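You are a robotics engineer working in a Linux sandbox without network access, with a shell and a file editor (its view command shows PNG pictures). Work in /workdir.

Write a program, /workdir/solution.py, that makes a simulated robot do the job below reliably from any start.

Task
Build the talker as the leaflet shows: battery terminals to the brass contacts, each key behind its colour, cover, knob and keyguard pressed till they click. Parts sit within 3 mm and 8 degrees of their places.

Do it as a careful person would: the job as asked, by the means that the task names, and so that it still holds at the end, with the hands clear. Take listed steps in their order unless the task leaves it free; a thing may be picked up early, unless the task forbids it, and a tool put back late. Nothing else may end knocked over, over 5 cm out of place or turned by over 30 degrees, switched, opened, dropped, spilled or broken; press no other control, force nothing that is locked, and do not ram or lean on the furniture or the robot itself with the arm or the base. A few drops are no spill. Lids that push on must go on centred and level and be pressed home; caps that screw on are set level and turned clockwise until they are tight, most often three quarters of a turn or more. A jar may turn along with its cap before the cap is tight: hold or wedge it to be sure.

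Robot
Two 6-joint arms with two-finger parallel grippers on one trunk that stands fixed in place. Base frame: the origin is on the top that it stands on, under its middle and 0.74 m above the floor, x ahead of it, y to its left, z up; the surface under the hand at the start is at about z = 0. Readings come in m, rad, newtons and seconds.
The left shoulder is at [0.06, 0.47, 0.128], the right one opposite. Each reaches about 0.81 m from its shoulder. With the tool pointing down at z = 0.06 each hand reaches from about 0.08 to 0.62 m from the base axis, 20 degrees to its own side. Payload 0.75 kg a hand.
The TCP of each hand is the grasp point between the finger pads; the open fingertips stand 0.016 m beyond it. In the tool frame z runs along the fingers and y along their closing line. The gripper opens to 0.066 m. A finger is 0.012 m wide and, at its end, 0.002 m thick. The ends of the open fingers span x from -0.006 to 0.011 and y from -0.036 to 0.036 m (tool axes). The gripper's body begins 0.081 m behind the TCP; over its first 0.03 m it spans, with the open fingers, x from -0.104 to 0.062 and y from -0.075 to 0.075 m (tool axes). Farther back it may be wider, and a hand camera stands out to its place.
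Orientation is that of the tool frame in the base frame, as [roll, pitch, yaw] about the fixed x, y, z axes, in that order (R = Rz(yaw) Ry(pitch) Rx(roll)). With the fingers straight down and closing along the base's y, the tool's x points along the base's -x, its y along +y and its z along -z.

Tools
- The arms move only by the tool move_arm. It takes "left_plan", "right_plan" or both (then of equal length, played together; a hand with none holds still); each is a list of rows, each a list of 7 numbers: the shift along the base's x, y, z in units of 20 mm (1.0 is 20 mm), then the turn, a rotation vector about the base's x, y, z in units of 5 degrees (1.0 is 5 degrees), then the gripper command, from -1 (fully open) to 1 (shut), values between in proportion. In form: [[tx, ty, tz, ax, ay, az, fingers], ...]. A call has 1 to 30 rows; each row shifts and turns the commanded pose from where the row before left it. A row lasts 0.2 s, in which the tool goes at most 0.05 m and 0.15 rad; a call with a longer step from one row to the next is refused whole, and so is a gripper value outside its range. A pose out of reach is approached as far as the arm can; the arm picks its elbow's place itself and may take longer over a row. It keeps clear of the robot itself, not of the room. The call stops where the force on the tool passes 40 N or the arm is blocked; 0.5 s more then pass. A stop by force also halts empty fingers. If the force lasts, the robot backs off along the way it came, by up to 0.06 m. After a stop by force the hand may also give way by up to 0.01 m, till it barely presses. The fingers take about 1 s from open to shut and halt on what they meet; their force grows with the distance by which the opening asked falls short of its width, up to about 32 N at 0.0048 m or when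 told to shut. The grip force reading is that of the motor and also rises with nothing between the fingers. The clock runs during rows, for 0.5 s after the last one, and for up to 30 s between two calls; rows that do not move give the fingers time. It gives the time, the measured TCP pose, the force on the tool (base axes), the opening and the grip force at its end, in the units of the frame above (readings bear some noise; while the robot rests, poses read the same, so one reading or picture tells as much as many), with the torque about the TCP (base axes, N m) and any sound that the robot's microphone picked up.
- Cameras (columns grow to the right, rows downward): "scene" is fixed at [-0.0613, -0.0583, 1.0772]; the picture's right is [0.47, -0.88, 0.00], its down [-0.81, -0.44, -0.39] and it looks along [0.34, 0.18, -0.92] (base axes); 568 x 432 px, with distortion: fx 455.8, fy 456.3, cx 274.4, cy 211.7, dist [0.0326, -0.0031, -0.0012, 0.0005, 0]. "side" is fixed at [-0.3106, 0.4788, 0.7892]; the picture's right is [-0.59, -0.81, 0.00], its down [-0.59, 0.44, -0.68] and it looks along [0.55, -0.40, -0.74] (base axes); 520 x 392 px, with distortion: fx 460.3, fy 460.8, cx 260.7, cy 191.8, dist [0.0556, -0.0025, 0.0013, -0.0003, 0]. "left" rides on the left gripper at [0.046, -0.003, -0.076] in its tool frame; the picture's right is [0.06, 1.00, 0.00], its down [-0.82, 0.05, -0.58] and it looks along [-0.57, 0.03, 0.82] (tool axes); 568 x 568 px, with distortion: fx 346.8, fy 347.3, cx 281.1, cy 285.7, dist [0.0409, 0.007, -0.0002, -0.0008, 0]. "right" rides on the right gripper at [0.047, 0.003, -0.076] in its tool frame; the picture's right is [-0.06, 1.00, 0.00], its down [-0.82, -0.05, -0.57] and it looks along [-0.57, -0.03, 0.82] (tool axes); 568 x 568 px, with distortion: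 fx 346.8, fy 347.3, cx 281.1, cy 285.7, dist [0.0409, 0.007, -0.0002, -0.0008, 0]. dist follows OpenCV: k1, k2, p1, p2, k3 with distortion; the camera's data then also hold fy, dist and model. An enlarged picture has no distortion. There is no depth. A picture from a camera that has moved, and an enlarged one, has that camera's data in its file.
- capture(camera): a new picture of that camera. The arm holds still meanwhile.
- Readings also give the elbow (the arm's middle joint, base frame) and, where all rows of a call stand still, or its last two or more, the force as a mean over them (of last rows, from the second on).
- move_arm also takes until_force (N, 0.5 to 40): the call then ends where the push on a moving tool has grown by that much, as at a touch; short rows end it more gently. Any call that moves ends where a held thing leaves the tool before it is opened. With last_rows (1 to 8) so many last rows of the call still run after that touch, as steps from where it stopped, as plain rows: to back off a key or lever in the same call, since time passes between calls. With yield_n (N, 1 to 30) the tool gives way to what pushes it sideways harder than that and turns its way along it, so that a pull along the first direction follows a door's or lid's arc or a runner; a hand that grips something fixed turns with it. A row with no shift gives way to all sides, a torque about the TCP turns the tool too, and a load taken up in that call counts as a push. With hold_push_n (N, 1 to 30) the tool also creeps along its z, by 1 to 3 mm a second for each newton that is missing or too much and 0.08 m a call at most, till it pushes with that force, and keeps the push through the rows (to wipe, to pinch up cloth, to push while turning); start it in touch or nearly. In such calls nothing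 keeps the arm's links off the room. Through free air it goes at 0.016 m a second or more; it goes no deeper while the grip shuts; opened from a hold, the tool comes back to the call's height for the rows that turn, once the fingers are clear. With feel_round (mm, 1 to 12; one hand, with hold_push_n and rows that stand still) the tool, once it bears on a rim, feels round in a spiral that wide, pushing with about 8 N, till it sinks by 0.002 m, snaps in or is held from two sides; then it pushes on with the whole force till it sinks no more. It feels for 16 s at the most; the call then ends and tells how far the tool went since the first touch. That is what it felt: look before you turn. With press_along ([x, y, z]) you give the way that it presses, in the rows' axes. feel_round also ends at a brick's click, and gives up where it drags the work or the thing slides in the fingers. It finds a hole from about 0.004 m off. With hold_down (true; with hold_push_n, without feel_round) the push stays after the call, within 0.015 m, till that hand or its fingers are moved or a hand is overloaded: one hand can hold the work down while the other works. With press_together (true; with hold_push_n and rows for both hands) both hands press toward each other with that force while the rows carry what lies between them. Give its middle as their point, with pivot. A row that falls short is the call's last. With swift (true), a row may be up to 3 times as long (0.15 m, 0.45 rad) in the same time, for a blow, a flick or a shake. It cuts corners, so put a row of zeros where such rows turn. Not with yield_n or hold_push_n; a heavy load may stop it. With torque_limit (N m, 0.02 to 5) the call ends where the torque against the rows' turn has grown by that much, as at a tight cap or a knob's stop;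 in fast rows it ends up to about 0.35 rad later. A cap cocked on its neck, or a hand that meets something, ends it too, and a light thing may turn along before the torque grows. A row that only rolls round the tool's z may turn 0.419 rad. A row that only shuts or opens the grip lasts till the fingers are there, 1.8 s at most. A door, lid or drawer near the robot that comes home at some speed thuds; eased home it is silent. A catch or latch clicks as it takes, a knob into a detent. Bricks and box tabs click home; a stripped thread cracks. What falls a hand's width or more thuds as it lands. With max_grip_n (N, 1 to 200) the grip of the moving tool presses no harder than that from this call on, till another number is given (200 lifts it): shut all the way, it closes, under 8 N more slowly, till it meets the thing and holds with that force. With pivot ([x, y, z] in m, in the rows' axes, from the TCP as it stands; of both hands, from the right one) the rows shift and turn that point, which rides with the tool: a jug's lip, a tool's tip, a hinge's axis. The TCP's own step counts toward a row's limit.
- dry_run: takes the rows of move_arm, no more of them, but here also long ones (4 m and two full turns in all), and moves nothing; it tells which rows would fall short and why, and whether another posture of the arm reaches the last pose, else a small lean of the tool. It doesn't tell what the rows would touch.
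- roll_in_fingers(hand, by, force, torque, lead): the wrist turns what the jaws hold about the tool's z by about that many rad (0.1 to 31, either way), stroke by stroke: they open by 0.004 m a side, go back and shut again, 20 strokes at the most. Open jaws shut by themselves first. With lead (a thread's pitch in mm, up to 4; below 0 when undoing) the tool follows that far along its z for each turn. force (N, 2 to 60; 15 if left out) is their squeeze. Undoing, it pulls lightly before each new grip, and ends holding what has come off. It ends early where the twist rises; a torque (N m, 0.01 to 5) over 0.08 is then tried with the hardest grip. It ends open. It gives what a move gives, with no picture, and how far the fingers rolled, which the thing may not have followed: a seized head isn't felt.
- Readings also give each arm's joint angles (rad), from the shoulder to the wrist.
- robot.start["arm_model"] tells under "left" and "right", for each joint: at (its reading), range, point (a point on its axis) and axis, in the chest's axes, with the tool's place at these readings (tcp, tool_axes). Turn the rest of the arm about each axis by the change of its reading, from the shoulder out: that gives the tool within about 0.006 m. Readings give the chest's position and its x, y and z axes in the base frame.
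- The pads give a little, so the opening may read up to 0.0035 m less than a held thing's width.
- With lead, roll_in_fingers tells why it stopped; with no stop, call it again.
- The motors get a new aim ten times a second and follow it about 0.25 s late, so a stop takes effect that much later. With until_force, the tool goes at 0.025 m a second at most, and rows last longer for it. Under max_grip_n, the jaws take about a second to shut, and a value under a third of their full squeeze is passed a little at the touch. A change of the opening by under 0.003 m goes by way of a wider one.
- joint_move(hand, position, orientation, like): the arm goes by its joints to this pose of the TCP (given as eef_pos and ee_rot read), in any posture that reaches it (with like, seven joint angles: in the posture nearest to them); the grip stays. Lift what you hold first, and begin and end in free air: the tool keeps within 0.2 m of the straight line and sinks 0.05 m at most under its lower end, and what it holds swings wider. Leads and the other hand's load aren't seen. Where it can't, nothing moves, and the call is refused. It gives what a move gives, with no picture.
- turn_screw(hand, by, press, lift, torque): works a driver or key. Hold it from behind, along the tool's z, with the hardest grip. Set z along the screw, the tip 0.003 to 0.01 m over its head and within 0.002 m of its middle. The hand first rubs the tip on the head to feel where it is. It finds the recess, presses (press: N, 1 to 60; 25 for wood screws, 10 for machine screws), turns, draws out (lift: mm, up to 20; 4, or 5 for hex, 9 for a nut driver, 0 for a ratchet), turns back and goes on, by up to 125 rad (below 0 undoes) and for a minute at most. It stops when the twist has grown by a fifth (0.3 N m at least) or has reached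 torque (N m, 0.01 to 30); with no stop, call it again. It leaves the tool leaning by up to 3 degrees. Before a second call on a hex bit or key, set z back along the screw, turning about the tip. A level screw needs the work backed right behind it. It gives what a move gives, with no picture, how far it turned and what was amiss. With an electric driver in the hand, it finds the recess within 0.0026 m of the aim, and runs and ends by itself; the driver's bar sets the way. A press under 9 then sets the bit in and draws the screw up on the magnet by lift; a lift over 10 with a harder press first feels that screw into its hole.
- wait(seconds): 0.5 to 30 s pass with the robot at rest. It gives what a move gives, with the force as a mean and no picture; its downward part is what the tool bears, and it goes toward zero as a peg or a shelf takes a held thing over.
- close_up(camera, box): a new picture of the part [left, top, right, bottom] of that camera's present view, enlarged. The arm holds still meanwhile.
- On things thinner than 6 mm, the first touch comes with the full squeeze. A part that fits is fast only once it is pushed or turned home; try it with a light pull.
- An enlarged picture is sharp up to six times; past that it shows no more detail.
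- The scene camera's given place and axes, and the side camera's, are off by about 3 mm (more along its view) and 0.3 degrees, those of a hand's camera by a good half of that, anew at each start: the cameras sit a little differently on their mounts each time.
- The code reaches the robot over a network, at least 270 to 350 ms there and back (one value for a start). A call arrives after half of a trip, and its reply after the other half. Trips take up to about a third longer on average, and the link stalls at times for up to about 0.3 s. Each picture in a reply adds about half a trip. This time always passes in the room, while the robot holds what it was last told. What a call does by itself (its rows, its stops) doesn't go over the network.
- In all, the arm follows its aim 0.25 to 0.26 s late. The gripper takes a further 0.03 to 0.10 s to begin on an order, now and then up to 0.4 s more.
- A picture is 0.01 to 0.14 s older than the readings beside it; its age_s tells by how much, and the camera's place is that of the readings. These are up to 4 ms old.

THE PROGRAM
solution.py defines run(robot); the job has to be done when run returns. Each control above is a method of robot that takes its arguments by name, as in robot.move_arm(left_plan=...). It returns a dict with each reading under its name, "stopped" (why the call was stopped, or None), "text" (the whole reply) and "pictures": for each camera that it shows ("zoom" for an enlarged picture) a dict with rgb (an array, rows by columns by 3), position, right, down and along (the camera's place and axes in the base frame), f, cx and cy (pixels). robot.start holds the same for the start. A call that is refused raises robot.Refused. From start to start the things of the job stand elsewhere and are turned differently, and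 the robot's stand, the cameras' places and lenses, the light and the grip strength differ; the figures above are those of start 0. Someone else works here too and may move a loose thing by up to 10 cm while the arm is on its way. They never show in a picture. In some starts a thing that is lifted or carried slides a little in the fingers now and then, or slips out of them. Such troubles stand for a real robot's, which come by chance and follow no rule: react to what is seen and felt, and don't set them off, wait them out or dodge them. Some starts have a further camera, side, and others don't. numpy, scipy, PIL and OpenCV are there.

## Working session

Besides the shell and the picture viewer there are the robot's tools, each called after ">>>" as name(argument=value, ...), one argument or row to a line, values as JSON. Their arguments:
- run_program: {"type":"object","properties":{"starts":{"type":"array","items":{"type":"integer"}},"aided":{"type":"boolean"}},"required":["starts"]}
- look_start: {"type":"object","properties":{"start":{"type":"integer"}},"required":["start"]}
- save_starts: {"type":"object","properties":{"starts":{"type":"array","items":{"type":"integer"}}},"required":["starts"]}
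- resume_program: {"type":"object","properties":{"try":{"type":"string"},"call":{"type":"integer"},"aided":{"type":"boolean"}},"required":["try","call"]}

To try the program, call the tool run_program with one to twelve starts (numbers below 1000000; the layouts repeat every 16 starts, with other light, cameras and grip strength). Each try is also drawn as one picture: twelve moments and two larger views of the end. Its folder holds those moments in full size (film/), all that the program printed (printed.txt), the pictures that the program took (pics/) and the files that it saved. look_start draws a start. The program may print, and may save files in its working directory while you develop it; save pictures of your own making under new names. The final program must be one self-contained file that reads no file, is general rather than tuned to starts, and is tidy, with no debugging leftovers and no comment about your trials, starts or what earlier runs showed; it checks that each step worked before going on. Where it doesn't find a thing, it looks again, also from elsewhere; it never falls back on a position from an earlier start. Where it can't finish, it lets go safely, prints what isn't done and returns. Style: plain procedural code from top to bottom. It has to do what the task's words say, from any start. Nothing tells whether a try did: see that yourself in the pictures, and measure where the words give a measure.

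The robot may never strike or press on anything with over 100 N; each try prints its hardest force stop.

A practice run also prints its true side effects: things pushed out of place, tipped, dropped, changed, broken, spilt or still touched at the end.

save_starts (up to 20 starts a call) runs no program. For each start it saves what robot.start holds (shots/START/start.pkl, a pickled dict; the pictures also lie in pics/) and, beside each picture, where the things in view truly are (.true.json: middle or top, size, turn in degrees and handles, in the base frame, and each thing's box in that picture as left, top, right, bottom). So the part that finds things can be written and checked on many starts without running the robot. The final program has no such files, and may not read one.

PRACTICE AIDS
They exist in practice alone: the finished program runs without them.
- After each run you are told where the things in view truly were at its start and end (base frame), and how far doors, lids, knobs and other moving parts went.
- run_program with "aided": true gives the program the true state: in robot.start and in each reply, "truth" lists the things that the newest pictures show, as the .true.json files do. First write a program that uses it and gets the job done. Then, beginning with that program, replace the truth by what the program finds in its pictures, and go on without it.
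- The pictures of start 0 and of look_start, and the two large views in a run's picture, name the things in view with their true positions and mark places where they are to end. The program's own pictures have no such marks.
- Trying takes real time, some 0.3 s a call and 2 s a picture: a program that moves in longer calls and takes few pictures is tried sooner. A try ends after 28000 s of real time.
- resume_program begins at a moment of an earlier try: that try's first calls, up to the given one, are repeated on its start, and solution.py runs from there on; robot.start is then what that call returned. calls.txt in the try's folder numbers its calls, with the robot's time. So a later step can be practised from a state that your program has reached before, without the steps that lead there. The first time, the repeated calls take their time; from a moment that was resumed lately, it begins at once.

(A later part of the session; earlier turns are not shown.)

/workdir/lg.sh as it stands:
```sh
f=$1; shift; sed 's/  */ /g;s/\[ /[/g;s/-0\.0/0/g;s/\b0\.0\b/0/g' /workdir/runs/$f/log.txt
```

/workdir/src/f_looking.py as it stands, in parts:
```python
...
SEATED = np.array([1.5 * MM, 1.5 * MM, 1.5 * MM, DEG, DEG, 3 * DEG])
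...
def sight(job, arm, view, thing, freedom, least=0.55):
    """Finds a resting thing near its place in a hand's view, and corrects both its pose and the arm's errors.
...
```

```bash
cd /workdir; cat > sm.sh <<'E'
for d in /workdir/runs/$1_start$2*; do echo "== $(basename $d)"; bash /workdir/lg.sh $(basename $d) | grep -v "^ creep\|^ travel\|^ sight.* True\|^ held.* True" | sed 's/tool \[.*//;s/move_arm None//;s/(the readings.*//;s/^PLAN/\nP/;s/^SET [a-z ]*/SET /;s/^SEATED [a-z ]*/OK/' | cut -c1-150 | awk '/^$/{print "";next}{printf "%s |",$0} END{print ""}'; done
E
bash sm.sh 013
```

```text
== 013_start0
labels ['blue', 'green', 'red'] [] |
P battery 0.64 left 0 | held 46 battery False m 0.38 n 31 [0 -0.3 0.2 0 0.1 -0.2] open 16.6 |SET -0.3 0.2 0 |OK[-0.6 0.1 -0.3 -0.1 -0.2 0.6] |
P speaker 1.17 left 0 |SET 0.6 3.6 0 |OK[0.8 -0.8 0 0.4 -0.4 0] |
P cover 0.11 left 0 | !! 112  ['heard: snap'] |SET -0.2 0.6 1 |OK[0.1 0.1 0.4 0 -0.1 -0.2] |
P knob 2.4 left 20 | !! 144  ['heard: snap'] |SET -3.2 14.2 1 |OK[0.1 0.2 -0.2 -0.2 -0.1 0] |
P switch 1.12 right 0 |SET 4.3 10.2 0 |SET -0.7 0.2 0 |OK[0.3 0.1 0 0.1 0.1 0.1] |
P switch 2.14 left 10 |SET -0.9 0 0 |OK[0.1 0 0 0 0.1 0.2] |
P switch 4.55 left 20 | !! 222  ["left hand out of reach, approached as far as the arm can: row 3 (row 3: the arm would meet the robot's body; short by 0.008 m and 0 rad)"] | !! 223  ["left hand out of reach, approached as far as the arm can: row 6 (row 6: the arm would meet the robot's body; short by 0.006 m and 0 rad)"] | !! 224  ["left hand out of reach, approached as far as the arm can: row 1 (row 1: the arm would meet the robot's body; short by 0.004 m and 0 rad)"] | !! 225  ["left hand out of reach, approached as far as the arm can: row 1 (row 1: the arm would meet the robot's body; short by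 0.004 m and 0 rad)"] | !! 226  ["left hand out of reach, approached as far as the arm can: row 1 (row 1: the arm would meet the robot's body; short by 0.003 m and 0 rad)"] | !! 227  ["left hand out of reach, approached as far as the arm can: row 1 (row 1: the arm would meet the robot's body; short by 0.004 m and 0 rad)"] | !! 229  ["left hand out of reach, approached as far as the arm can: row 1 (row 1: the arm would meet the robot's body; short by 0.007 m and 0 rad)"] | !! 230  ["left hand out of reach, approached as far as the arm can: row 1 (row 1: the arm would meet the robot's body; short by 0.006 m and 0 rad)"] | !! 231  ["left hand out of reach, approached as far as the arm can: row 1 (row 1: the arm would meet the robot's body; short by 0.007 m and 0 rad)"] | !! 232  ["left hand out of reach, approached as far as the arm can: row 1 (row 1: the arm would meet the robot's body; short by 0.007 m and 0 rad)"] | !! 233  ["left hand out of reach, approached as far as the arm can: row 1 (row 1: the arm would meet the robot's body; short by 0.007 m and 0 rad)"] | !! 234  ["left hand out of reach, approached as far as the arm can: row 1 (row 1: the arm would meet the robot's body; short by 0.007 m and 0 rad)"] |
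P switch 4.61 left 20 | !! 242  ["left hand out of reach, approached as far as the arm can: row 1 (row 1: the arm would meet the robot's body; short by 0.007 m and 0.017 rad | !! 243  ["left hand out of reach, approached as far as the arm can: row 6 (row 6: the arm would meet the robot's body; short by 0.004 m and 0 rad)"] | !! 244  ["left hand out of reach, approached as far as the arm can: row 1 (row 1: the arm would meet the robot's body; short by 0.004 m and 0 rad)"] | !! 245  ["left hand out of reach, approached as far as the arm can: row 1 (row 1: the arm would meet the robot's body; short by 0.004 m and 0 rad)"] | !! 246  ["left hand out of reach, approached as far as the arm can: row 1 (row 1: the arm would meet the robot's body; short by 0.004 m and 0 rad)"] | !! 247  ["left hand out of reach, approached as far as the arm can: row 1 (row 1: the arm would meet the robot's body; short by 0.004 m and 0 rad)"] | !! 249  ["left hand out of reach, approached as far as the arm can: row 1 (row 1: the arm would meet the robot's body; short by 0.006 m and 0 rad)"] | !! 250  ["left hand out of reach, approached as far as the arm can: row 1 (row 1: the arm would meet the robot's body; short by 0.006 m and 0 rad)"] | !! 251  ["left hand out of reach, approached as far as the arm can: row 1 (row 1: the arm would meet the robot's body; short by 0.006 m and 0 rad)"] | !! 252  ["left hand out of reach, approached as far as the arm can: row 1 (row 1: the arm would meet the robot's body; short by 0.006 m and 0 rad)"] | !! 253  ["left hand out of reach, approached as far as the arm can: row 1 (row 1: the arm would meet the robot's body; short by 0.006 m and 0 rad)"] | !! 254  ["left hand out of reach, approached as far as the arm can: row 1 (row 1: the arm would meet the robot's body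; short by 0.006 m and 0 rad)"] |
P switch 4.59 left 20 | !! 262  ["left hand out of reach, approached as far as the arm can: row 1 (row 1: the arm would meet the robot's body; short by 0.007 m and 0.017 rad | !! 263  ["left hand out of reach, approached as far as the arm can: row 6 (row 6: the arm would meet the robot's body; short by 0.003 m and 0 rad)"] | !! 264  ["left hand out of reach, approached as far as the arm can: row 1 (row 1: the arm would meet the robot's body; short by 0.004 m and 0 rad)"] | !! 265  ["left hand out of reach, approached as far as the arm can: row 1 (row 1: the arm would meet the robot's body; short by 0.004 m and 0 rad)"] | !! 266  ["left hand out of reach, approached as far as the arm can: row 1 (row 1: the arm would meet the robot's body; short by 0.004 m and 0 rad)"] | !! 267  ["left hand out of reach, approached as far as the arm can: row 1 (row 1: the arm would meet the robot's body; short by 0.004 m and 0 rad)"] | !! 269  ["left hand out of reach, approached as far as the arm can: row 1 (row 1: the arm would meet the robot's body; short by 0.006 m and 0 rad)"] | !! 270  ["left hand out of reach, approached as far as the arm can: row 1 (row 1: the arm would meet the robot's body; short by 0.006 m and 0 rad)"] | !! 271  ["left hand out of reach, approached as far as the arm can: row 1 (row 1: the arm would meet the robot's body; short by 0.006 m and 0 rad)"] | !! 272  ["left hand out of reach, approached as far as the arm can: row 1 (row 1: the arm would meet the robot's body; short by 0.006 m and 0 rad)"] | !! 273  ["left hand out of reach, approached as far as the arm can: row 1 (row 1: the arm would meet the robot's body; short by 0.006 m and 0 rad)"] | !! 274  ["left hand out of reach, approached as far as the arm can: row 1 (row 1: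 the arm would meet the robot's body; short by 0.006 m and 0 rad)"] |
P switch 4.53 left 20 | !! 282  ["left hand out of reach, approached as far as the arm can: row 1 (row 1: the arm would meet the robot's body; short by 0.007 m and 0.017 rad | !! 283  ["left hand out of reach, approached as far as the arm can: row 6 (row 6: the arm would meet the robot's body; short by 0.004 m and 0 rad)"] | !! 284  ["left hand out of reach, approached as far as the arm can: row 1 (row 1: the arm would meet the robot's body; short by 0.004 m and 0 rad)"] | !! 285  ["left hand out of reach, approached as far as the arm can: row 1 (row 1: the arm would meet the robot's body; short by 0.004 m and 0 rad)"] | !! 286  ["left hand out of reach, approached as far as the arm can: row 1 (row 1: the arm would meet the robot's body; short by 0.004 m and 0 rad)"] | !! 287  ["left hand out of reach, approached as far as the arm can: row 1 (row 1: the arm would meet the robot's body; short by 0.004 m and 0 rad)"] | !! 289  ["left hand out of reach, approached as far as the arm can: row 1 (row 1: the arm would meet the robot's body; short by 0.006 m and 0 rad)"] | !! 290  ["left hand out of reach, approached as far as the arm can: row 1 (row 1: the arm would meet the robot's body; short by 0.006 m and 0 rad)"] | !! 291  ["left hand out of reach, approached as far as the arm can: row 1 (row 1: the arm would meet the robot's body; short by 0.006 m and 0 rad)"] | !! 292  ["left hand out of reach, approached as far as the arm can: row 1 (row 1: the arm would meet the robot's body; short by 0.006 m and 0 rad)"] | !! 293  ["left hand out of reach, approached as far as the arm can: row 1 (row 1: the arm would meet the robot's body; short by 0.006 m and 0 rad)"] | !! 294  ["left hand out of reach, approached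 as far as the arm can: row 1 (row 1: the arm would meet the robot's body; short by 0.006 m and 0 rad)"] |
P switch 4.65 left 20 | !! 302  ["left hand out of reach, approached as far as the arm can: row 1 (row 1: the arm would meet the robot's body; short by 0.007 m and 0.017 rad | !! 303  ["left hand out of reach, approached as far as the arm can: row 7 (row 7: the arm would meet the robot's body; short by 0.007 m and 0 rad)"] | !! 304  ["left hand out of reach, approached as far as the arm can: row 1 (row 1: the arm would meet the robot's body; short by 0.003 m and 0 rad)"] | !! 305  ["left hand out of reach, approached as far as the arm can: row 1 (row 1: the arm would meet the robot's body; short by 0.004 m and 0 rad)"] | !! 306  ["left hand out of reach, approached as far as the arm can: row 1 (row 1: the arm would meet the robot's body; short by 0.003 m and 0 rad)"] | !! 307  ["left hand out of reach, approached as far as the arm can: row 1 (row 1: the arm would meet the robot's body; short by 0.003 m and 0 rad)"] | !! 309  ["left hand out of reach, approached as far as the arm can: row 1 (row 1: the arm would meet the robot's body; short by 0.006 m and 0 rad)"] | !! 310  ["left hand out of reach, approached as far as the arm can: row 1 (row 1: the arm would meet the robot's body; short by 0.006 m and 0 rad)"] | !! 311  ["left hand out of reach, approached as far as the arm can: row 1 (row 1: the arm would meet the robot's body; short by 0.006 m and 0 rad)"] | !! 312  ["left hand out of reach, approached as far as the arm can: row 1 (row 1: the arm would meet the robot's body; short by 0.006 m and 0 rad)"] | !! 313  ["left hand out of reach, approached as far as the arm can: row 1 (row 1: the arm would meet the robot's body; short by 0.006 m and 0 rad)"] | !! 314  ["left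 hand out of reach, approached as far as the arm can: row 1 (row 1: the arm would meet the robot's body; short by 0.006 m and 0 rad)"] |
P switch 4.64 left 20 | !! 322  ["left hand out of reach, approached as far as the arm can: row 1 (row 1: the arm would meet the robot's body; short by 0.007 m and 0.017 rad | !! 323  ["left hand out of reach, approached as far as the arm can: row 6 (row 6: the arm would meet the robot's body; short by 0.003 m and 0 rad)"] | !! 324  ["left hand out of reach, approached as far as the arm can: row 1 (row 1: the arm would meet the robot's body; short by 0.004 m and 0 rad)"] | !! 325  ["left hand out of reach, approached as far as the arm can: row 1 (row 1: the arm would meet the robot's body; short by 0.004 m and 0 rad)"] | !! 326  ["left hand out of reach, approached as far as the arm can: row 1 (row 1: the arm would meet the robot's body; short by 0.004 m and 0 rad)"] | !! 327  ["left hand out of reach, approached as far as the arm can: row 1 (row 1: the arm would meet the robot's body; short by 0.004 m and 0 rad)"] | !! 329  ["left hand out of reach, approached as far as the arm can: row 1 (row 1: the arm would meet the robot's body; short by 0.006 m and 0 rad)"] | !! 330  ["left hand out of reach, approached as far as the arm can: row 1 (row 1: the arm would meet the robot's body; short by 0.006 m and 0 rad)"] | !! 331  ["left hand out of reach, approached as far as the arm can: row 1 (row 1: the arm would meet the robot's body; short by 0.006 m and 0 rad)"] | !! 332  ["left hand out of reach, approached as far as the arm can: row 1 (row 1: the arm would meet the robot's body; short by 0.006 m and 0 rad)"] | !! 333  ["left hand out of reach, approached as far as the arm can: row 1 (row 1: the arm would meet the robot's body; short by 0.006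 m and 0 rad)"] | !! 334  ["left hand out of reach, approached as far as the arm can: row 1 (row 1: the arm would meet the robot's body; short by 0.006 m and 0 rad)"] |Traceback (most recent call last): | File "solution.py", line 1482, in run | try: _run(_Spy(robot)) | ~~~~^^^^^^^^^^^^^ | File "solution.py", line 1421, in run | fit_part(job, name, seat) | ~~~~~~~~^^^^^^^^^^^^^^^^^ | File "solution.py", line 1392, in fit_part | raise RuntimeError(f"the {name} could not be fitted") |RuntimeError: the switch could not be fitted |
END 629 |
== 013_start1
labels ['blue', 'green', 'red'] [] |
P battery 1.37 left 10 |SET -1.5 0 0 |OK[-0.5 0.1 -0.3 -0.2 -0.1 0.5] |
P speaker 0.99 right 0 |SET 0.7 6.1 0 |OK[0.2 0.2 -0.2 -1.0 -0.2 0] |
P cover 0.44 left 10 | !! 109  ['heard: snap'] |SET -0.1 0.4 1 |OK[0 -0.1 0.2 0.1 -0.2 0.1] |
P knob 2.56 left 20 | !! 139  ['heard: snap'] |SET -2.3 2.2 1 |OK[0.1 0.2 -0.2 -0.2 0 0] |
P switch 1.93 right 0 |SET 0.3 2.5 0 |OK[-0.2 -0.1 -0.2 -0.1 0.1 0.6] |
P switch 1.11 left 0 |SET 0.1 0 0 |OK[-0.5 0.1 -0.2 0.1 0.4 0.5] |
P switch 1.13 left 0 |SET 0.9 0.1 0 |OK[0.2 0 -0.1 -0.1 0.1 0.4] |
P blue key 0.09 right 0 |SET 0.5 4.1 0 |OK[-0.5 0.5 0 0.1 0.4 0] |
P green key 1.37 right 10 |SET 0.5 0 0 |OK[0.3 1.2 0.9 -0.1 0.2 0] |
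P red key 0.01 right 0 |SET 0.7 0 0 |OK[0.4 0 0.2 0 -0.2 0] |
P keyguard 0.09 right 0 | sight 310 base False m 0.00 n 0  | sight 310 base False m 0.00 n 0  | !! 319  ['heard: snap'] |SET 0.7 9.2 1 | !! 320  ['heard: pop'] | !! 321  ['heard: pop'] |OK[0.3 -0.1 1.3 -0.2 -0.1 -0.1] |END 682 |
== 013_start5
labels ['blue', 'green', 'red'] [] |
P battery 0.62 left 0 |SET -0.7 0 0 |OK[-0.4 0.2 -0.3 -0.1 -0.2 0.5] |
P speaker 2.52 left 10 |Traceback (most recent call last): | File "solution.py", line 1482, in run | try: _run(_Spy(robot)) | ~~~~^^^^^^^^^^^^^ | File "solution.py", line 1421, in run | fit_part(job, name, seat) | ~~~~~~~~^^^^^^^^^^^^^^^^^ | File "solution.py", line 1386, in fit_part | if pick(job, arm, thing, plan["grasp"]) and insert(job, arm, seat @ plan["turn"]): | ~~~~~~^^^^^^^^^^^^^^^^^^^^^^^^^^^^^^^ | File "solution.py", line 1327, in insert | ~~~~~~^^^^^^^^^^^^^^^^^^^^^^^^^^^^^^^^^^^^^^^^^^^^^^^^^^^^^^^^^^^^^^ | File "solution.py", line 1451, in g | pre = after(None, None, *a, **k); out = f(*a, **k); after(pre or True, out, *a, **k); return out | ~^^^^^^^^^ | File "solution.py", line 890, in travel | raise RuntimeError(f"the {arm['hand']} hand cannot reach") |RuntimeError: the left hand cannot reach |
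END 189 |
```

```bash
cd /workdir && wc -l src/*.py && cat src/a_geometry.py src/b_models.py
```

```text
  196 src/a_geometry.py
  119 src/b_models.py
  195 src/c_vision.py
  155 src/c_vision2.py
   72 src/d_kinematics.py
  188 src/e_motion.py
  260 src/f_looking.py
   60 src/g_planning.py
  178 src/h_steps.py
 1423 total
"""Builds the talker: battery, speaker, cover, knob, switches, keys and keyguard.

Every part and the base have a model made of boxes and cylinders. The models' edges are
fitted to the pictures: the fixed cameras tell where things lie, and a hand's camera tells
where the held part is with respect to its seat. Poses are 4 x 4 matrices, lengths metres.
"""
import cv2
import numpy as np
from scipy.spatial import ConvexHull
from scipy.spatial.transform import Rotation

MM = 0.001
DEG = np.pi / 180
UP = np.array([0.0, 0.0, 1.0])


# ---------------------------------------------------------------- poses

def make_pose(position=(0, 0, 0), turn=(0, 0, 0)):
    pose = np.eye(4)
    pose[:3, :3] = cv2.Rodrigues(np.array(turn, float))[0]
    pose[:3, 3] = position
    return pose


def flat_pose(x, y, z=0.0, yaw=0.0):
    return make_pose((x, y, z), (0, 0, yaw))


def inverse(pose):
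    back = np.eye(4)
    back[:3, :3] = pose[:3, :3].T
    back[:3, 3] = -pose[:3, :3].T @ pose[:3, 3]
    return back


def carry(pose, points):
    return np.asarray(points) @ pose[:3, :3].T + pose[:3, 3]


def nudged(pose, step):
    """The pose shifted by step[:3] and turned about its own origin by step[3:]."""
    moved = make_pose(turn=step[3:]) @ pose
    moved[:3, 3] = pose[:3, 3] + step[:3]
    return moved


def raised(pose, height):
    return make_pose((0, 0, height)) @ pose


def gap(start, end):
    """The step that `nudged` needs to take one pose to the other."""
    turn = Rotation.from_matrix(end[:3, :3] @ start[:3, :3].T).as_rotvec()
    return np.r_[end[:3, 3] - start[:3, 3], turn]


def lever(offset):
    """Turns a step about one point into the same step about a point at this offset from it."""
    rates = np.eye(6)
    rates[:3, 3:] = np.cross(np.eye(3), offset).T
    return rates


def yaw_of(pose):
    return np.arctan2(pose[1, 0], pose[0, 0])


def tilt_of(pose):
    return np.arccos(np.clip(pose[2, 2], -1, 1))


def wrap(angle, period=2 * np.pi):
    return (angle + period / 2) % period - period / 2


def unit(vectors):
    return vectors / np.maximum(np.linalg.norm(vectors, axis=-1, keepdims=True), 1e-12)


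# ---------------------------------------------------------------- solids
# A solid is convex but for upright bores. Each row of its "edges" holds a point on an edge,
# the normals of the two faces that meet there and the radius that the edge is rounded with.

def ring_edges(x, y, z, radius, outward, upward, bevel, spacing):
    count = max(16, int(2 * np.pi * radius / spacing))
    rows = []
    for angle in np.arange(count) * 2 * np.pi / count:
        c, s = np.cos(angle), np.sin(angle)
        rows.append([x + radius * c, y + radius * s, z, outward * c, outward * s, 0, 0, 0, upward, bevel])
    return rows


def box(middle, size, heights, colour, bevel=0.0, bores=(), spacing=2.5):
    """An upright box, given in millimetres; bores are (x, y, diameter)."""
    centre = np.array([*middle, np.mean(heights)]) * MM
    half = np.array([*size, heights[1] - heights[0]]) * MM / 2
    axes, edges = np.eye(3), []
    for a, b, c in ((0, 1, 2), (1, 0, 2), (2, 0, 1)):
        reach = half[a] - (bevel + 1.0) * MM
        if reach <= 0:
            continue
        for sb in (-1, 1) if half[b] > 0.1 * MM else (1,):
            for sc in (-1, 1) if half[c] > 0.1 * MM else (1,):
                for along in np.linspace(-reach, reach, int(2 * reach / (spacing * MM)) + 2):
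                    point = centre + along * axes[a] + sb * half[b] * axes[b] + sc * half[c] * axes[c]
                    edges.append([*point, *(sb * axes[b]), *(sc * axes[c]), bevel * MM])
    bores = [(x * MM, y * MM, d * MM / 2) for x, y, d in bores]
    for x, y, radius in bores:
        edges += ring_edges(x, y, heights[1] * MM, radius, -1, 1, 0, spacing * MM)
        edges += ring_edges(x, y, heights[0] * MM, radius, -1, -1, 0, spacing * MM)
    return {"normals": np.r_[axes, -axes], "limits": np.r_[centre + half, half - centre], "round": None,
            "bores": bores, "colour": np.array(colour, float), "edges": np.array(edges)}


def cylinder(middle, diameter, heights, colour, bevel=0.0, bore=0.0, spacing=2.5):
    """An upright cylinder or tube, given in millimetres."""
    x, y, radius = middle[0] * MM, middle[1] * MM, diameter * MM / 2
    low, high = heights[0] * MM, heights[1] * MM
    edges = []
    for z, upward in ((high, 1), (low, -1)) if high - low > 0.2 * MM else ((high, 1),):
        edges += ring_edges(x, y, z, radius, 1, upward, bevel * MM, spacing * MM)
        if bore:
            edges += ring_edges(x, y, z, bore * MM / 2, -1, upward, bevel * MM, spacing * MM)
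    return {"normals": np.array([UP, -UP]), "limits": np.array([high, -low]), "round": (x, y, radius),
            "bores": [(x, y, bore * MM / 2)] if bore else [], "colour": np.array(colour, float),
            "edges": np.array(edges)}


def hull(corners, colour=(np.nan,) * 3, lines=()):
    """A convex shape given by its corners in millimetres; `lines` are the pairs of corners to be fitted.

    Without a colour it only hides what lies behind it.
    """
    corners = np.array(corners, float) * MM
    planes = np.unique(ConvexHull(corners).equations.round(9), axis=0)
    edges = []
    for a, b in lines:
        faces = planes[np.argsort(np.abs(planes[:, :3] @ (corners[a] + corners[b]) / 2 + planes[:, 3]))[:2], :3]
        edges += [[*(corners[a] + share * (corners[b] - corners[a])), *faces.ravel(), 0]
                  for share in np.linspace(0.1, 0.9, 14)]
    return {"normals": planes[:, :3], "limits": -planes[:, 3], "round": None, "bores": [],
            "colour": np.array(colour, float), "edges": np.array(edges).reshape(-1, 10)}


def cross_circle(origin, rays, circle):
    """Where rays enter and leave an endless upright cylinder."""
    offset = origin[:2] - circle[:2]
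    a = np.maximum((rays[:, :2] ** 2).sum(1), 1e-12)
    b = rays[:, :2] @ offset
    square = b * b - a * (offset @ offset - circle[2] ** 2)
    root = np.sqrt(np.maximum(square, 0))
    return np.where(square > 0, (-b - root) / a, np.inf), np.where(square > 0, (root - b) / a, -np.inf)


def cast_rays(bodies, origin, rays):
    """Distance and expected colour along unit rays, for bodies given as (solids, pose)."""
    depth = np.full(len(rays), np.inf)
    colour = np.tile(np.array(WOOD, float), (len(rays), 1))
    for solids, pose in bodies:
        start, ways = carry(inverse(pose), origin), rays @ pose[:3, :3]
        for solid in solids:
            rate = ways @ solid["normals"].T
            rate[np.abs(rate) < 1e-12] = 1e-12
            reach = (solid["limits"] - solid["normals"] @ start) / rate
            entries = np.where(rate < 0, reach, -np.inf)
            enter, leave = entries.max(1), np.where(rate > 0, reach, np.inf).min(1)
            lit = solid["normals"][entries.argmax(1)] @ pose[2, :3] > 0.4
            if solid["round"]:
                first, last = cross_circle(start, ways, solid["round"])
                lit &= enter > first
                enter, leave = np.maximum(enter, first), np.minimum(leave, last)
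            for bore in solid["bores"]:
                first, last = cross_circle(start, ways, bore)
                inside = (first < enter) & (enter < last)
                lit &= ~inside
                enter = np.where(inside, last, enter)
            hit = (enter < leave) & (leave > 0) & (enter < depth)
            depth[hit] = enter[hit]
            colour[hit] = solid["colour"] * np.where(lit[hit], 1.0, SIDE_SHADE)[:, None]
    return depth, colour


def distance_to(bodies, points):
    """How far each point lies outside the nearest of the bodies."""
    nearest = np.full(len(points), np.inf)
    for solids, pose in bodies:
        local = carry(inverse(pose), points)
        for solid in solids:
            outside = local @ solid["normals"].T - solid["limits"]
            if solid["round"]:
                outside = np.c_[outside, np.linalg.norm(local[:, :2] - solid["round"][:2], axis=1) - solid["round"][2]]
            nearest = np.minimum(nearest, np.linalg.norm(np.maximum(outside, 0), axis=1) + np.minimum(outside.max(1), 0))
    return nearest


# ---------------------------------------------------------------- the kit
# Each thing's origin is the middle of its underside. The base's x runs from the labels to the
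# back and its y from the red label to the blue one; a long part's x runs along it.

WOOD = (185, 145, 90)
SLATE, GREY, WHITE, BLACK = (80, 80, 82), (175, 172, 165), (205, 195, 180), (42, 40, 38)
STEEL, BRASS, YELLOW, TEAL = (150, 140, 128), (185, 130, 30), (225, 170, 35), (50, 125, 85)
HOLLOW = (85, 65, 40)
KEY_COLOURS = {"blue": (50, 95, 170), "green": (55, 140, 65), "red": (195, 50, 42)}
SIDE_SHADE = 0.7

FLOOR = 10.0
FRONT_ROW, BACK_ROW, LABEL_ROW = -23.9, 42.15, -63.8
KEY_PLACES = (68.0, 0.0, -68.0)
BATTERY_Y, SPEAKER_Y, SHAFT_Y = 58.0, -18.0, -74.0


def frame(x, y, size, top):
    walls = []
    for sign in (-1, 1):
        walls.append(box((x + sign * (size[0] - 2.9) / 2, y), (2.9, size[1]), (FLOOR, top), GREY, 1.1))
        walls.append(box((x, y + sign * (size[1] - 2.9) / 2), (size[0], 2.9), (FLOOR, top), GREY, 1.1))
    return walls


def base_solids(labels):
    solids = [box((0, 0), (149.5, 223.5), (2.5, FLOOR), SLATE, 2.7, spacing=4)]
    for label, y in zip(labels, KEY_PLACES):
        solids.append(box((LABEL_ROW, y), (15.7, 57.0), (10.9, 11.0), KEY_COLOURS[label]))
        solids += frame(FRONT_ROW, y, (28.8, 28.8), 16.7)
    solids += frame(BACK_ROW, BATTERY_Y, (24.8, 55.7), 18.4)
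    solids.append(box((BACK_ROW, 30.7), (13.2, 3.5), (18, 34.1), BRASS, 0.8))
    solids.append(cylinder((BACK_ROW, SPEAKER_Y), 47.4, (FLOOR, 16.2), GREY, 1.0, 41.0))
    for diameter, heights in ((16, (FLOOR, 21.9)), (9, (21.9, 40.4)), (6, (40.4, 54.6))):
        solids.append(cylinder((BACK_ROW, SHAFT_Y), diameter, heights, STEEL, 0.5))
    return solids + [box((x, y), (50.6, 6.0), (8, 17.0), GREY, 1.5)
                     for x in (FRONT_ROW, BACK_ROW) for y in (-101.6, 101.6)]


def battery_solids():
    solids = [box((0, 0), (45.0, 17.5), (0, 26.5), TEAL, 1.0, spacing=1.5)]
    solids += [box((16.0, y), (11.0, 0.1), (1.5, 25.0), WHITE, spacing=6) for y in (-8.8, 8.8)]
    return solids + [box((24.2, 0), (3.4, 7.0), (z - 3.5, z + 3.5), STEEL, 1.5) for z in (6.9, 19.6)]


def make_kind(solids, size, tint, symmetry, width=0.0, tips=0.0, entry=0.0, snaps=False, roughness=1):
    """`symmetry` is the turn that leaves a thing looking the same, in degrees; 0 for a round one.

    The fingers take a part across `width` with their `tips` that far above its underside.
    It may first touch its seat at the height `entry` above it. `roughness` widens the fit's tolerance.
    """
    return {"solids": solids, "size": np.array(size) * MM, "tint": tint, "symmetry": symmetry * DEG,
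            "width": width * MM, "tips": tips * MM, "entry": entry * MM, "snaps": snaps, "roughness": roughness}


LEAFLET = [(x, y, z) for x in (-210, 210) for y, z in ((-30, 0), (29, 105), (120, 262), (162, 0))]
KINDS = {
    "base": make_kind(base_solids(KEY_COLOURS), (150, 224, 10), "slate", 360),
    "leaflet": make_kind([hull(LEAFLET, WHITE, ((0, 4), (0, 1), (4, 5)))], (420, 60, 0), "white", 360, roughness=2),
    "battery": make_kind(battery_solids(), (45, 17.5, 26.5), "green", 360, 17.5, 12, 21),
    "speaker": make_kind([cylinder((0, 0), 40.1, (0, 19), STEEL, 0.3, spacing=3),
                          cylinder((0, 0), 37.2, (19, 19.1), BLACK, spacing=1.2)],
                         (40, 40, 20), "black", 0, 40, 8.5, 6.5),
    "cover": make_kind([box((0, 0), (216, 58.1), (0, 34), WHITE, 0.3),
                        cylinder((73.8, 0), 9.6, (34, 34.1), BLACK, spacing=1)],
                       (216, 58, 34), "white", 360, 58, 16, 14, snaps=True),
    "knob": make_kind([cylinder((0, 0), 21.0, (0, 9), BLACK, 0.3, spacing=1),
                       cylinder((0, 0), 22.3, (9, 19), BLACK, 0.3, spacing=0.7)],
                      (22, 22, 19), "black", 0, 22.5, 6, 11, snaps=True, roughness=2.5),
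    "switch": make_kind([box((0, 0), (21.8, 21.8), (0, 16), BLACK, 0.85, spacing=1.2),
                         cylinder((0, 0), 9.1, (16, 25.4), YELLOW, 0.85, spacing=0.8)],
                        (22, 22, 16), "black", 90, 22, 8, 7),
    "keyguard": make_kind([box((0, 0), (216, 58.1), (0, 28), WHITE, 0.3)] +
                          [cylinder((x, 0), 42.1, (28, 28.1), HOLLOW) for x in KEY_PLACES],
                          (216, 58, 28), "white", 180, 58, 18, 19, snaps=True),
}
KINDS.update({f"{name} key": make_kind([cylinder((0, 0), 46.3, (0, 1.5), colour, 0.3, spacing=1.5),
                                        cylinder((0, 0), 40.1, (0.5, 24.4), colour, 3.0, spacing=1.5)],
                                       (43, 43, 25), name, 0, 39.6, 10, 9) for name, colour in KEY_COLOURS.items()})


# ---------------------------------------------------------------- the gripper

FULL_OPENING = 66 * MM
FINGERTIP = np.array([3.5, 0, 16]) * MM
PAD = np.array([3.5, 0, 11]) * MM


def taper(*sections):
    """The corners of a shape whose sections are given as (z, span in x, span in y)."""
    return np.array([(x, y, z) for z, xs, ys in sections for x in xs for y in ys], float)


FINGER_END = taper((16, (-0.9, 9.1), (0, 1.7)), (-10, (-8.1, 14.5), (1.45, 11.9)))
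FINGER_SHADES = (taper((17, (-2, 10), (-0.8, 3)), (-70, (-30, 24), (0.5, 39))),
                 taper((-49, (-40, 24), (8, 75)), (-95, (-60, 24), (8, 75))))
FINGERS = {side: [hull(corners * (1, side, 1)) for corners in FINGER_SHADES] for side in (-1, 1)}
FINGER_POINTS = np.concatenate([taper((z, (-1 - 0.3 * (16 - z), 4, 9 + 0.2 * (16 - z)), (0, 2 + 0.4 * (16 - z))))
                                for z in (16, 8, 0, -10, -22, -35, -50)]) * MM
BODY_POINTS = taper((-70, (62,), (-15, 15)), (-75, (-30, 0, 30), (-85, -40, 40, 85)), (-110, (-30, 30, 75), (-40, 40)),
                    (-110, (-30, 30), (-85, 85)), (-81, (-104, -70), (-20, 20)), (-120, (-130,), (-25, 25)),
                    (-170, (-45, 45), (-45, 45)), (-235, (-40, 40), (-40, 40))) * MM


def gripper_points(tool, opening):
    """Points on the outside of the fingers, and on that of the gripper's body."""
    finger = FINGER_POINTS + (0, opening / 2, 0)
    return carry(tool, np.r_[finger, finger * (1, -1, 1)]), carry(tool, BODY_POINTS)


def pointing_down(yaw, pitch=0.0):
    """The tool's turn with its camera facing along `yaw`; a negative pitch swings the fingers that way."""
    return flat_pose(0, 0, 0, yaw) @ make_pose(turn=(0, np.pi + pitch, 0))


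def finger_bodies(tool, opening):
    return [(solids, tool @ make_pose((0, side * opening / 2, 0))) for side, solids in FINGERS.items()]
```

```bash
cd /workdir && cat src/d_kinematics.py src/e_motion.py
```

```text
# ---------------------------------------------------------------- the arms' geometry

JOINTS = [0, 1, 3, 4, 5, 6]
LEAST_BEND = 0.5
# How far an arm may differ from its readings: at the tool, in the joints, at its foot and by sagging.
ERROR_SPREAD = np.r_[[2 * MM] * 3, [DEG] * 3, [2.2 * DEG] * 6, 7 * MM, 7 * MM, 2 * MM, [0.15 * DEG] * 3, [0.03] * 4]
ERROR_DRIFT = np.r_[[0.4 * MM] * 3, [0.12 * DEG] * 3, np.zeros(16)]


def read_chain(start, hand):
    model = start["arm_model"][hand]
    chest = make_pose(start["chest position"])
    chest[:3, :3] = Rotation.from_matrix(np.array(start["chest axes"]).T).as_matrix()
    tool = make_pose(model["tcp"])
    tool[:3, :3] = Rotation.from_matrix(np.array(model["tool_axes"]).T).as_matrix()
    return {"at": np.array(model["at"])[JOINTS], "range": np.array(model["range"])[JOINTS],
            "points": carry(chest, model["point"])[JOINTS], "tool": chest @ tool,
            "axes": unit(np.array(model["axis"])[JOINTS] @ chest[:3, :3].T)}


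def forward(chain, angles):
    """The tool's pose at these joint angles, its rate with each of them, and where the joints lie."""
    moved, points, axes = np.eye(4), [], []
    for point, axis, turn in zip(chain["points"], chain["axes"], angles - chain["at"]):
        points.append(carry(moved, point))
        axes.append(moved[:3, :3] @ axis)
        joint = make_pose(turn=axis * turn)
        joint[:3, 3] = point - joint[:3, :3] @ point
        moved = moved @ joint
    tool, points, axes = moved @ chain["tool"], np.array(points), np.array(axes)
    return tool, np.r_[np.cross(axes, tool[:3, 3] - points).T, axes.T], points


def true_tool(chain, angles, errors):
    """Where the tool truly is, and its rates with the joint angles and with the arm's errors."""
    tool, rates, points = forward(chain, angles)
    sag = rates[:, 1:5] * rates[2, 1:5]
    error_rates = np.c_[np.kron(np.eye(2), tool[:3, :3]), rates, lever(tool[:3, 3] - points[0]), sag]
    return nudged(tool, error_rates @ errors), rates, error_rates


def joint_angles(chain, pose, near, errors):
    """The joint angles next to `near` that bring the tool to the pose, or None."""
    angles = np.array(near, float)
    for _ in range(25):
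        tool, rates, _ = true_tool(chain, angles, errors)
        miss = gap(tool, pose)
        if np.abs(miss).max() < 2e-5:
            return angles
        step = np.linalg.solve(rates.T @ rates + 1e-6 * np.eye(6), rates.T @ miss)
        angles += step / max(1.0, np.abs(step).max() / 0.5)
    return None


def posture_for(arm, pose):
    """The joint angles, elbow up and well within their ranges, that bring the tool to the pose, or None."""
    chain = arm["chain"]
    wrist = carry(pose, arm["wrist"]) - arm["shoulder"]
    if np.linalg.norm(wrist) > arm["length"] or np.linalg.norm(wrist[:2]) < 0.1:
        return None
    bearing = np.arctan2(wrist[1], wrist[0])
    roll = wrap(bearing - np.arctan2(-pose[0, 1], pose[1, 1]))
    angles = joint_angles(chain, pose, [bearing, 0.3, 1.4, 0, 1.45, roll], arm["errors"])
    if angles is None:
        return None
    angles[5] = wrap(angles[5])
    within = (angles > chain["range"][:, 0] + 0.12) & (angles < chain["range"][:, 1] - 0.12)
    return angles if within.all() and angles[2] > LEAST_BEND and angles[4] > 0.4 else None




# ---------------------------------------------------------------- moving
# `job` holds the robot, its arms and the things. All moves are steps from where an arm stands.

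CARRY_HEIGHT = 88 * MM
# A joint that turns round stays put till its command has crossed its friction: twice PLAY at least.
PLAY = np.array([0.11, 0.9, 0.3, 0.1, 0.15, 0.15]) * DEG
FINEST = np.array([0.025, 0.06, 0.05, 0.08, 0.06, 0.1]) * DEG
STIFFNESS = np.array([80.0, 80.0, 80.0, 20.0, 20.0, 20.0])


def read_pose(reply, hand):
    return make_pose(reply[f"{hand}_eef_pos"], Rotation.from_euler("xyz", reply[f"{hand}_ee_rot"]).as_rotvec())


def make_arm(start, hand):
    chain = read_chain(start, hand)
    shoulder, elbow, wrist = chain["points"][[1, 2, 4]]
    mount = inverse(read_pose(start, hand)) @ make_view(start["pictures"][hand])["pose"]
    arm = {"hand": hand, "chain": chain, "shoulder": shoulder, "wrist": carry(inverse(chain["tool"]), wrist),
           "length": np.linalg.norm(elbow - shoulder) + np.linalg.norm(wrist - elbow),
           "given mount": mount, "mount": mount, "errors": np.zeros(len(ERROR_SPREAD)),
           "doubt": np.diag(ERROR_SPREAD ** 2), "angles": chain["at"], "strain": np.zeros(6),
           "opening": start[f"{hand}_gripper_width"], "asked opening": FULL_OPENING, "held": None, "hold": None}
    note_reading(arm, read_pose(start, hand), chain["at"])
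    return arm


def locate_tool(arm):
    arm["tool"] = true_tool(arm["chain"], arm["angles"], arm["errors"])[0]
    if arm["held"]:
        arm["held"]["pose"] = arm["tool"] @ arm["hold"]


def note_reading(arm, reading, near):
    angles = joint_angles(arm["chain"], reading, near, np.zeros(len(ERROR_SPREAD)))
    angles = near if angles is None else angles
    arm["doubt"] = arm["doubt"] + np.diag(ERROR_DRIFT ** 2) * np.abs(angles - arm["angles"]).max()
    arm["angles"] = angles
    locate_tool(arm)


def play(job, arm, course, still=2, **options):
    """Takes an arm through a course of joint angles. Tells whether it got to the end."""
    hand, before = arm["hand"], arm["angles"]
    poses = [forward(arm["chain"], angles)[0] for angles in [before, *course]]
    steps = [gap(a, b) / np.repeat([20 * MM, 5 * DEG], 3) for a, b in zip(poses, poses[1:])]
    fingers = float(np.clip(1 - 2 * arm["asked opening"] / FULL_OPENING, -1, 1))
    rows = [[*map(float, step), fingers] for step in steps + [np.zeros(6)] * still]
    for first in range(0, len(rows), 30):
        reply = job["robot"].move_arm(**{f"{hand}_plan": rows[first:first + 30]}, **options)
        heard = " ".join(line for line in reply["text"].splitlines() if line.startswith("heard"))
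        job["clicks"] += heard.count("snap") + heard.count("click") - heard.count("pop")
        if reply["stopped"]:
            break
    note_reading(arm, read_pose(reply, hand), np.array(reply[f"{hand}_joint angles"])[JOINTS])
    arm["opening"], arm["force"] = reply[f"{hand}_gripper_width"], np.array(reply[f"{hand}_wrist_force"])
    if len(course):
        last = course[-1] - [before, *course][-min(5, len(course) + 1)]
        strain = np.where(np.abs(last) > 3 * PLAY, np.sign(last) * PLAY, arm["strain"] + course[-1] - arm["angles"])
        arm["strain"] = np.clip(strain, -PLAY, PLAY)
    return not reply["stopped"]


def set_opening(job, arm, opening):
    arm["asked opening"] = opening
    play(job, arm, [], still=5)


def creep(job, arm, goal):
    """One short straight move to the goal, with the extra that it takes to get each joint going."""
    miss = gap(arm["tool"], goal)
    count = int(max(np.sqrt(np.linalg.norm(miss[:3]) / (1.2 * MM)), np.linalg.norm(miss[3:]) / 0.05)) + 1
    course = [arm["angles"]]
    for share in np.arange(1, count + 1) / count:
        course.append(joint_angles(arm["chain"], nudged(arm["tool"], miss * share), course[-1], arm["errors"]))
        if course[-1] is None:
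            raise RuntimeError(f"the {arm['hand']} hand cannot reach")
    wanted = course[-1] - arm["angles"]
    extra = np.where(np.abs(wanted) > FINEST, np.sign(wanted) * PLAY - arm["strain"], -wanted)
    return play(job, arm, [angles + extra for angles in course[1:]])


def come_to(job, arm, goal, within, calls=6):
    """Eases the tool down onto a pose in free air, till it is that near to it sideways."""
    for _ in range(calls):
        miss = gap(goal, arm["tool"])
        aside = np.linalg.norm(miss[:2]) > within or np.linalg.norm(miss[3:]) > 0.3 * DEG + 8 * within
        if not aside and abs(miss[2]) < 1.5 * MM + within:
            return
        height = 0.13 * miss[2] if miss[2] > 12 * MM else np.clip(miss[2] - MM, -1.5 * MM, MM)
        if not creep(job, arm, raised(goal, height)):
            return


def lowest_point(arm, tool):
    points = [carry(tool, FINGERTIP)] + ([(tool @ arm["hold"])[:3, 3]] if arm["held"] else [])
    return min(point[2] for point in points)


def rise(job, arm, height=CARRY_HEIGHT):
    """Lifts the fingertips, or what they hold, straight up to that height."""
    goal = raised(arm["tool"], height - lowest_point(arm, arm["tool"]))
    for _ in range(8):
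        if goal[2, 3] - arm["tool"][2, 3] < 6 * MM:
            return
        creep(job, arm, goal)


def bodies_of(job, *but):
    """The things on the table as (solids, pose), without those given."""
    return [(KINDS[thing["name"]]["solids"], thing["pose"]) for thing in job["things"]
            if not any(thing is other for other in but)]


def room_along(job, arm, course):
    """The least distance that forearm, gripper and load keep from everything along a course."""
    points, sizes = [], []
    for angles in course:
        tool, joints = true_tool(arm["chain"], angles, arm["errors"])[0], forward(arm["chain"], angles)[2]
        outside = list(gripper_points(tool, max(arm["opening"], arm["asked opening"])))
        if arm["held"]:
            outside.append(carry(tool @ arm["hold"], KINDS[arm["held"]["name"]]["solids"][0]["edges"][::9, :3]))
        points += outside + [np.linspace(joints[2], joints[4], 8)]
        sizes += [0] * sum(map(len, outside)) + [40 * MM] * 8
    return (distance_to(bodies_of(job, arm["held"]) + job["robot bodies"], np.concatenate(points)) - sizes).min()


def swing_course(arm, end, inward, upward):
    """Joint angles for a swing round the shoulder, drawn in and lifted by so much on the way; or None."""
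    chain, start, shoulder = arm["chain"], arm["angles"], arm["shoulder"]
    places = [forward(chain, angles)[0][:3, 3] - shoulder for angles in (start, end)]
    radii = [np.linalg.norm(place[:2]) for place in places]
    way = np.linalg.norm(places[1] - places[0]) + 0.3 * max(radii) * abs(end[0] - start[0]) + 2 * (abs(inward) + upward)
    turn = abs(end[0] - start[0] - end[5] + start[5]) + np.abs(end - start)[1:5].max() / 2
    count = int(max(way / 0.026, turn / 0.085, np.abs(end - start).max() / 0.12)) + 3
    course = []
    for time in np.arange(1, count + 1) / count:
        share = time * time * (3 - 2 * time)
        angles = start + share * (end - start)
        pose, bulge = forward(chain, angles)[0], np.sin(np.pi * time) ** 2
        radius = radii[0] + share * (radii[1] - radii[0]) - bulge * inward
        pose[:2, 3] = shoulder[:2] + radius * unit(pose[:2, 3] - shoulder[:2])
        pose[2, 3] = shoulder[2] + places[0][2] + share * (places[1][2] - places[0][2]) + bulge * upward
        course.append(joint_angles(chain, pose, angles, np.zeros(len(ERROR_SPREAD))))
    return None if any(angles is None for angles in course) else course


def travel(job, arm, goal):
    """Lifts the hand clear and swings it to a pose above the things."""
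    rise(job, arm)
    end, best, best_room = posture_for(arm, goal), None, 0.0
    if end is None:
        raise RuntimeError(f"the {arm['hand']} hand cannot reach")
    enough = min(25 * MM, room_along(job, arm, [arm["angles"], end]) - 3 * MM)
    for inward, upward in ((0, 0), (0, 0.03), (0.06, 0), (-0.06, 0), (0.12, 0.03), (0.2, 0.03), (0.1, 0.15)):
        course = swing_course(arm, end, inward, upward)
        room = room_along(job, arm, course) if course else -1.0
        if room > best_room:
            best, best_room = course, room
        if best and best_room >= enough:
            break
    if best is None:
        raise RuntimeError(f"the {arm['hand']} hand finds no free way")
    ways = np.diff([arm["angles"], *best], axis=0)
    strains = [arm["strain"]]
    for way in ways:
        strains.append(np.clip(strains[-1] + 3 * way, -PLAY, PLAY))
    arrived = play(job, arm, list(np.array(best) + strains[1:] - strains[0]), still=3)
    arm["strain"] = strains[-1]
    return arrived


def park(job, arm):
    """Takes an arm out of the other one's way and out of the fixed cameras' view."""
    side = np.sign(arm["shoulder"][1])
    goal = make_pose(arm["shoulder"] + (0.24, 0.02 * side, 0.15)) @ pointing_down(0)
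    for _ in range(3):
        if np.linalg.norm(gap(arm["tool"], goal)[:3]) > 50 * MM:
            travel(job, arm, goal)


def call_up(job, arm):
    """Makes room for an arm by parking the other one."""
    for other in job["arms"]:
        if other is not arm:
            park(job, other)
```

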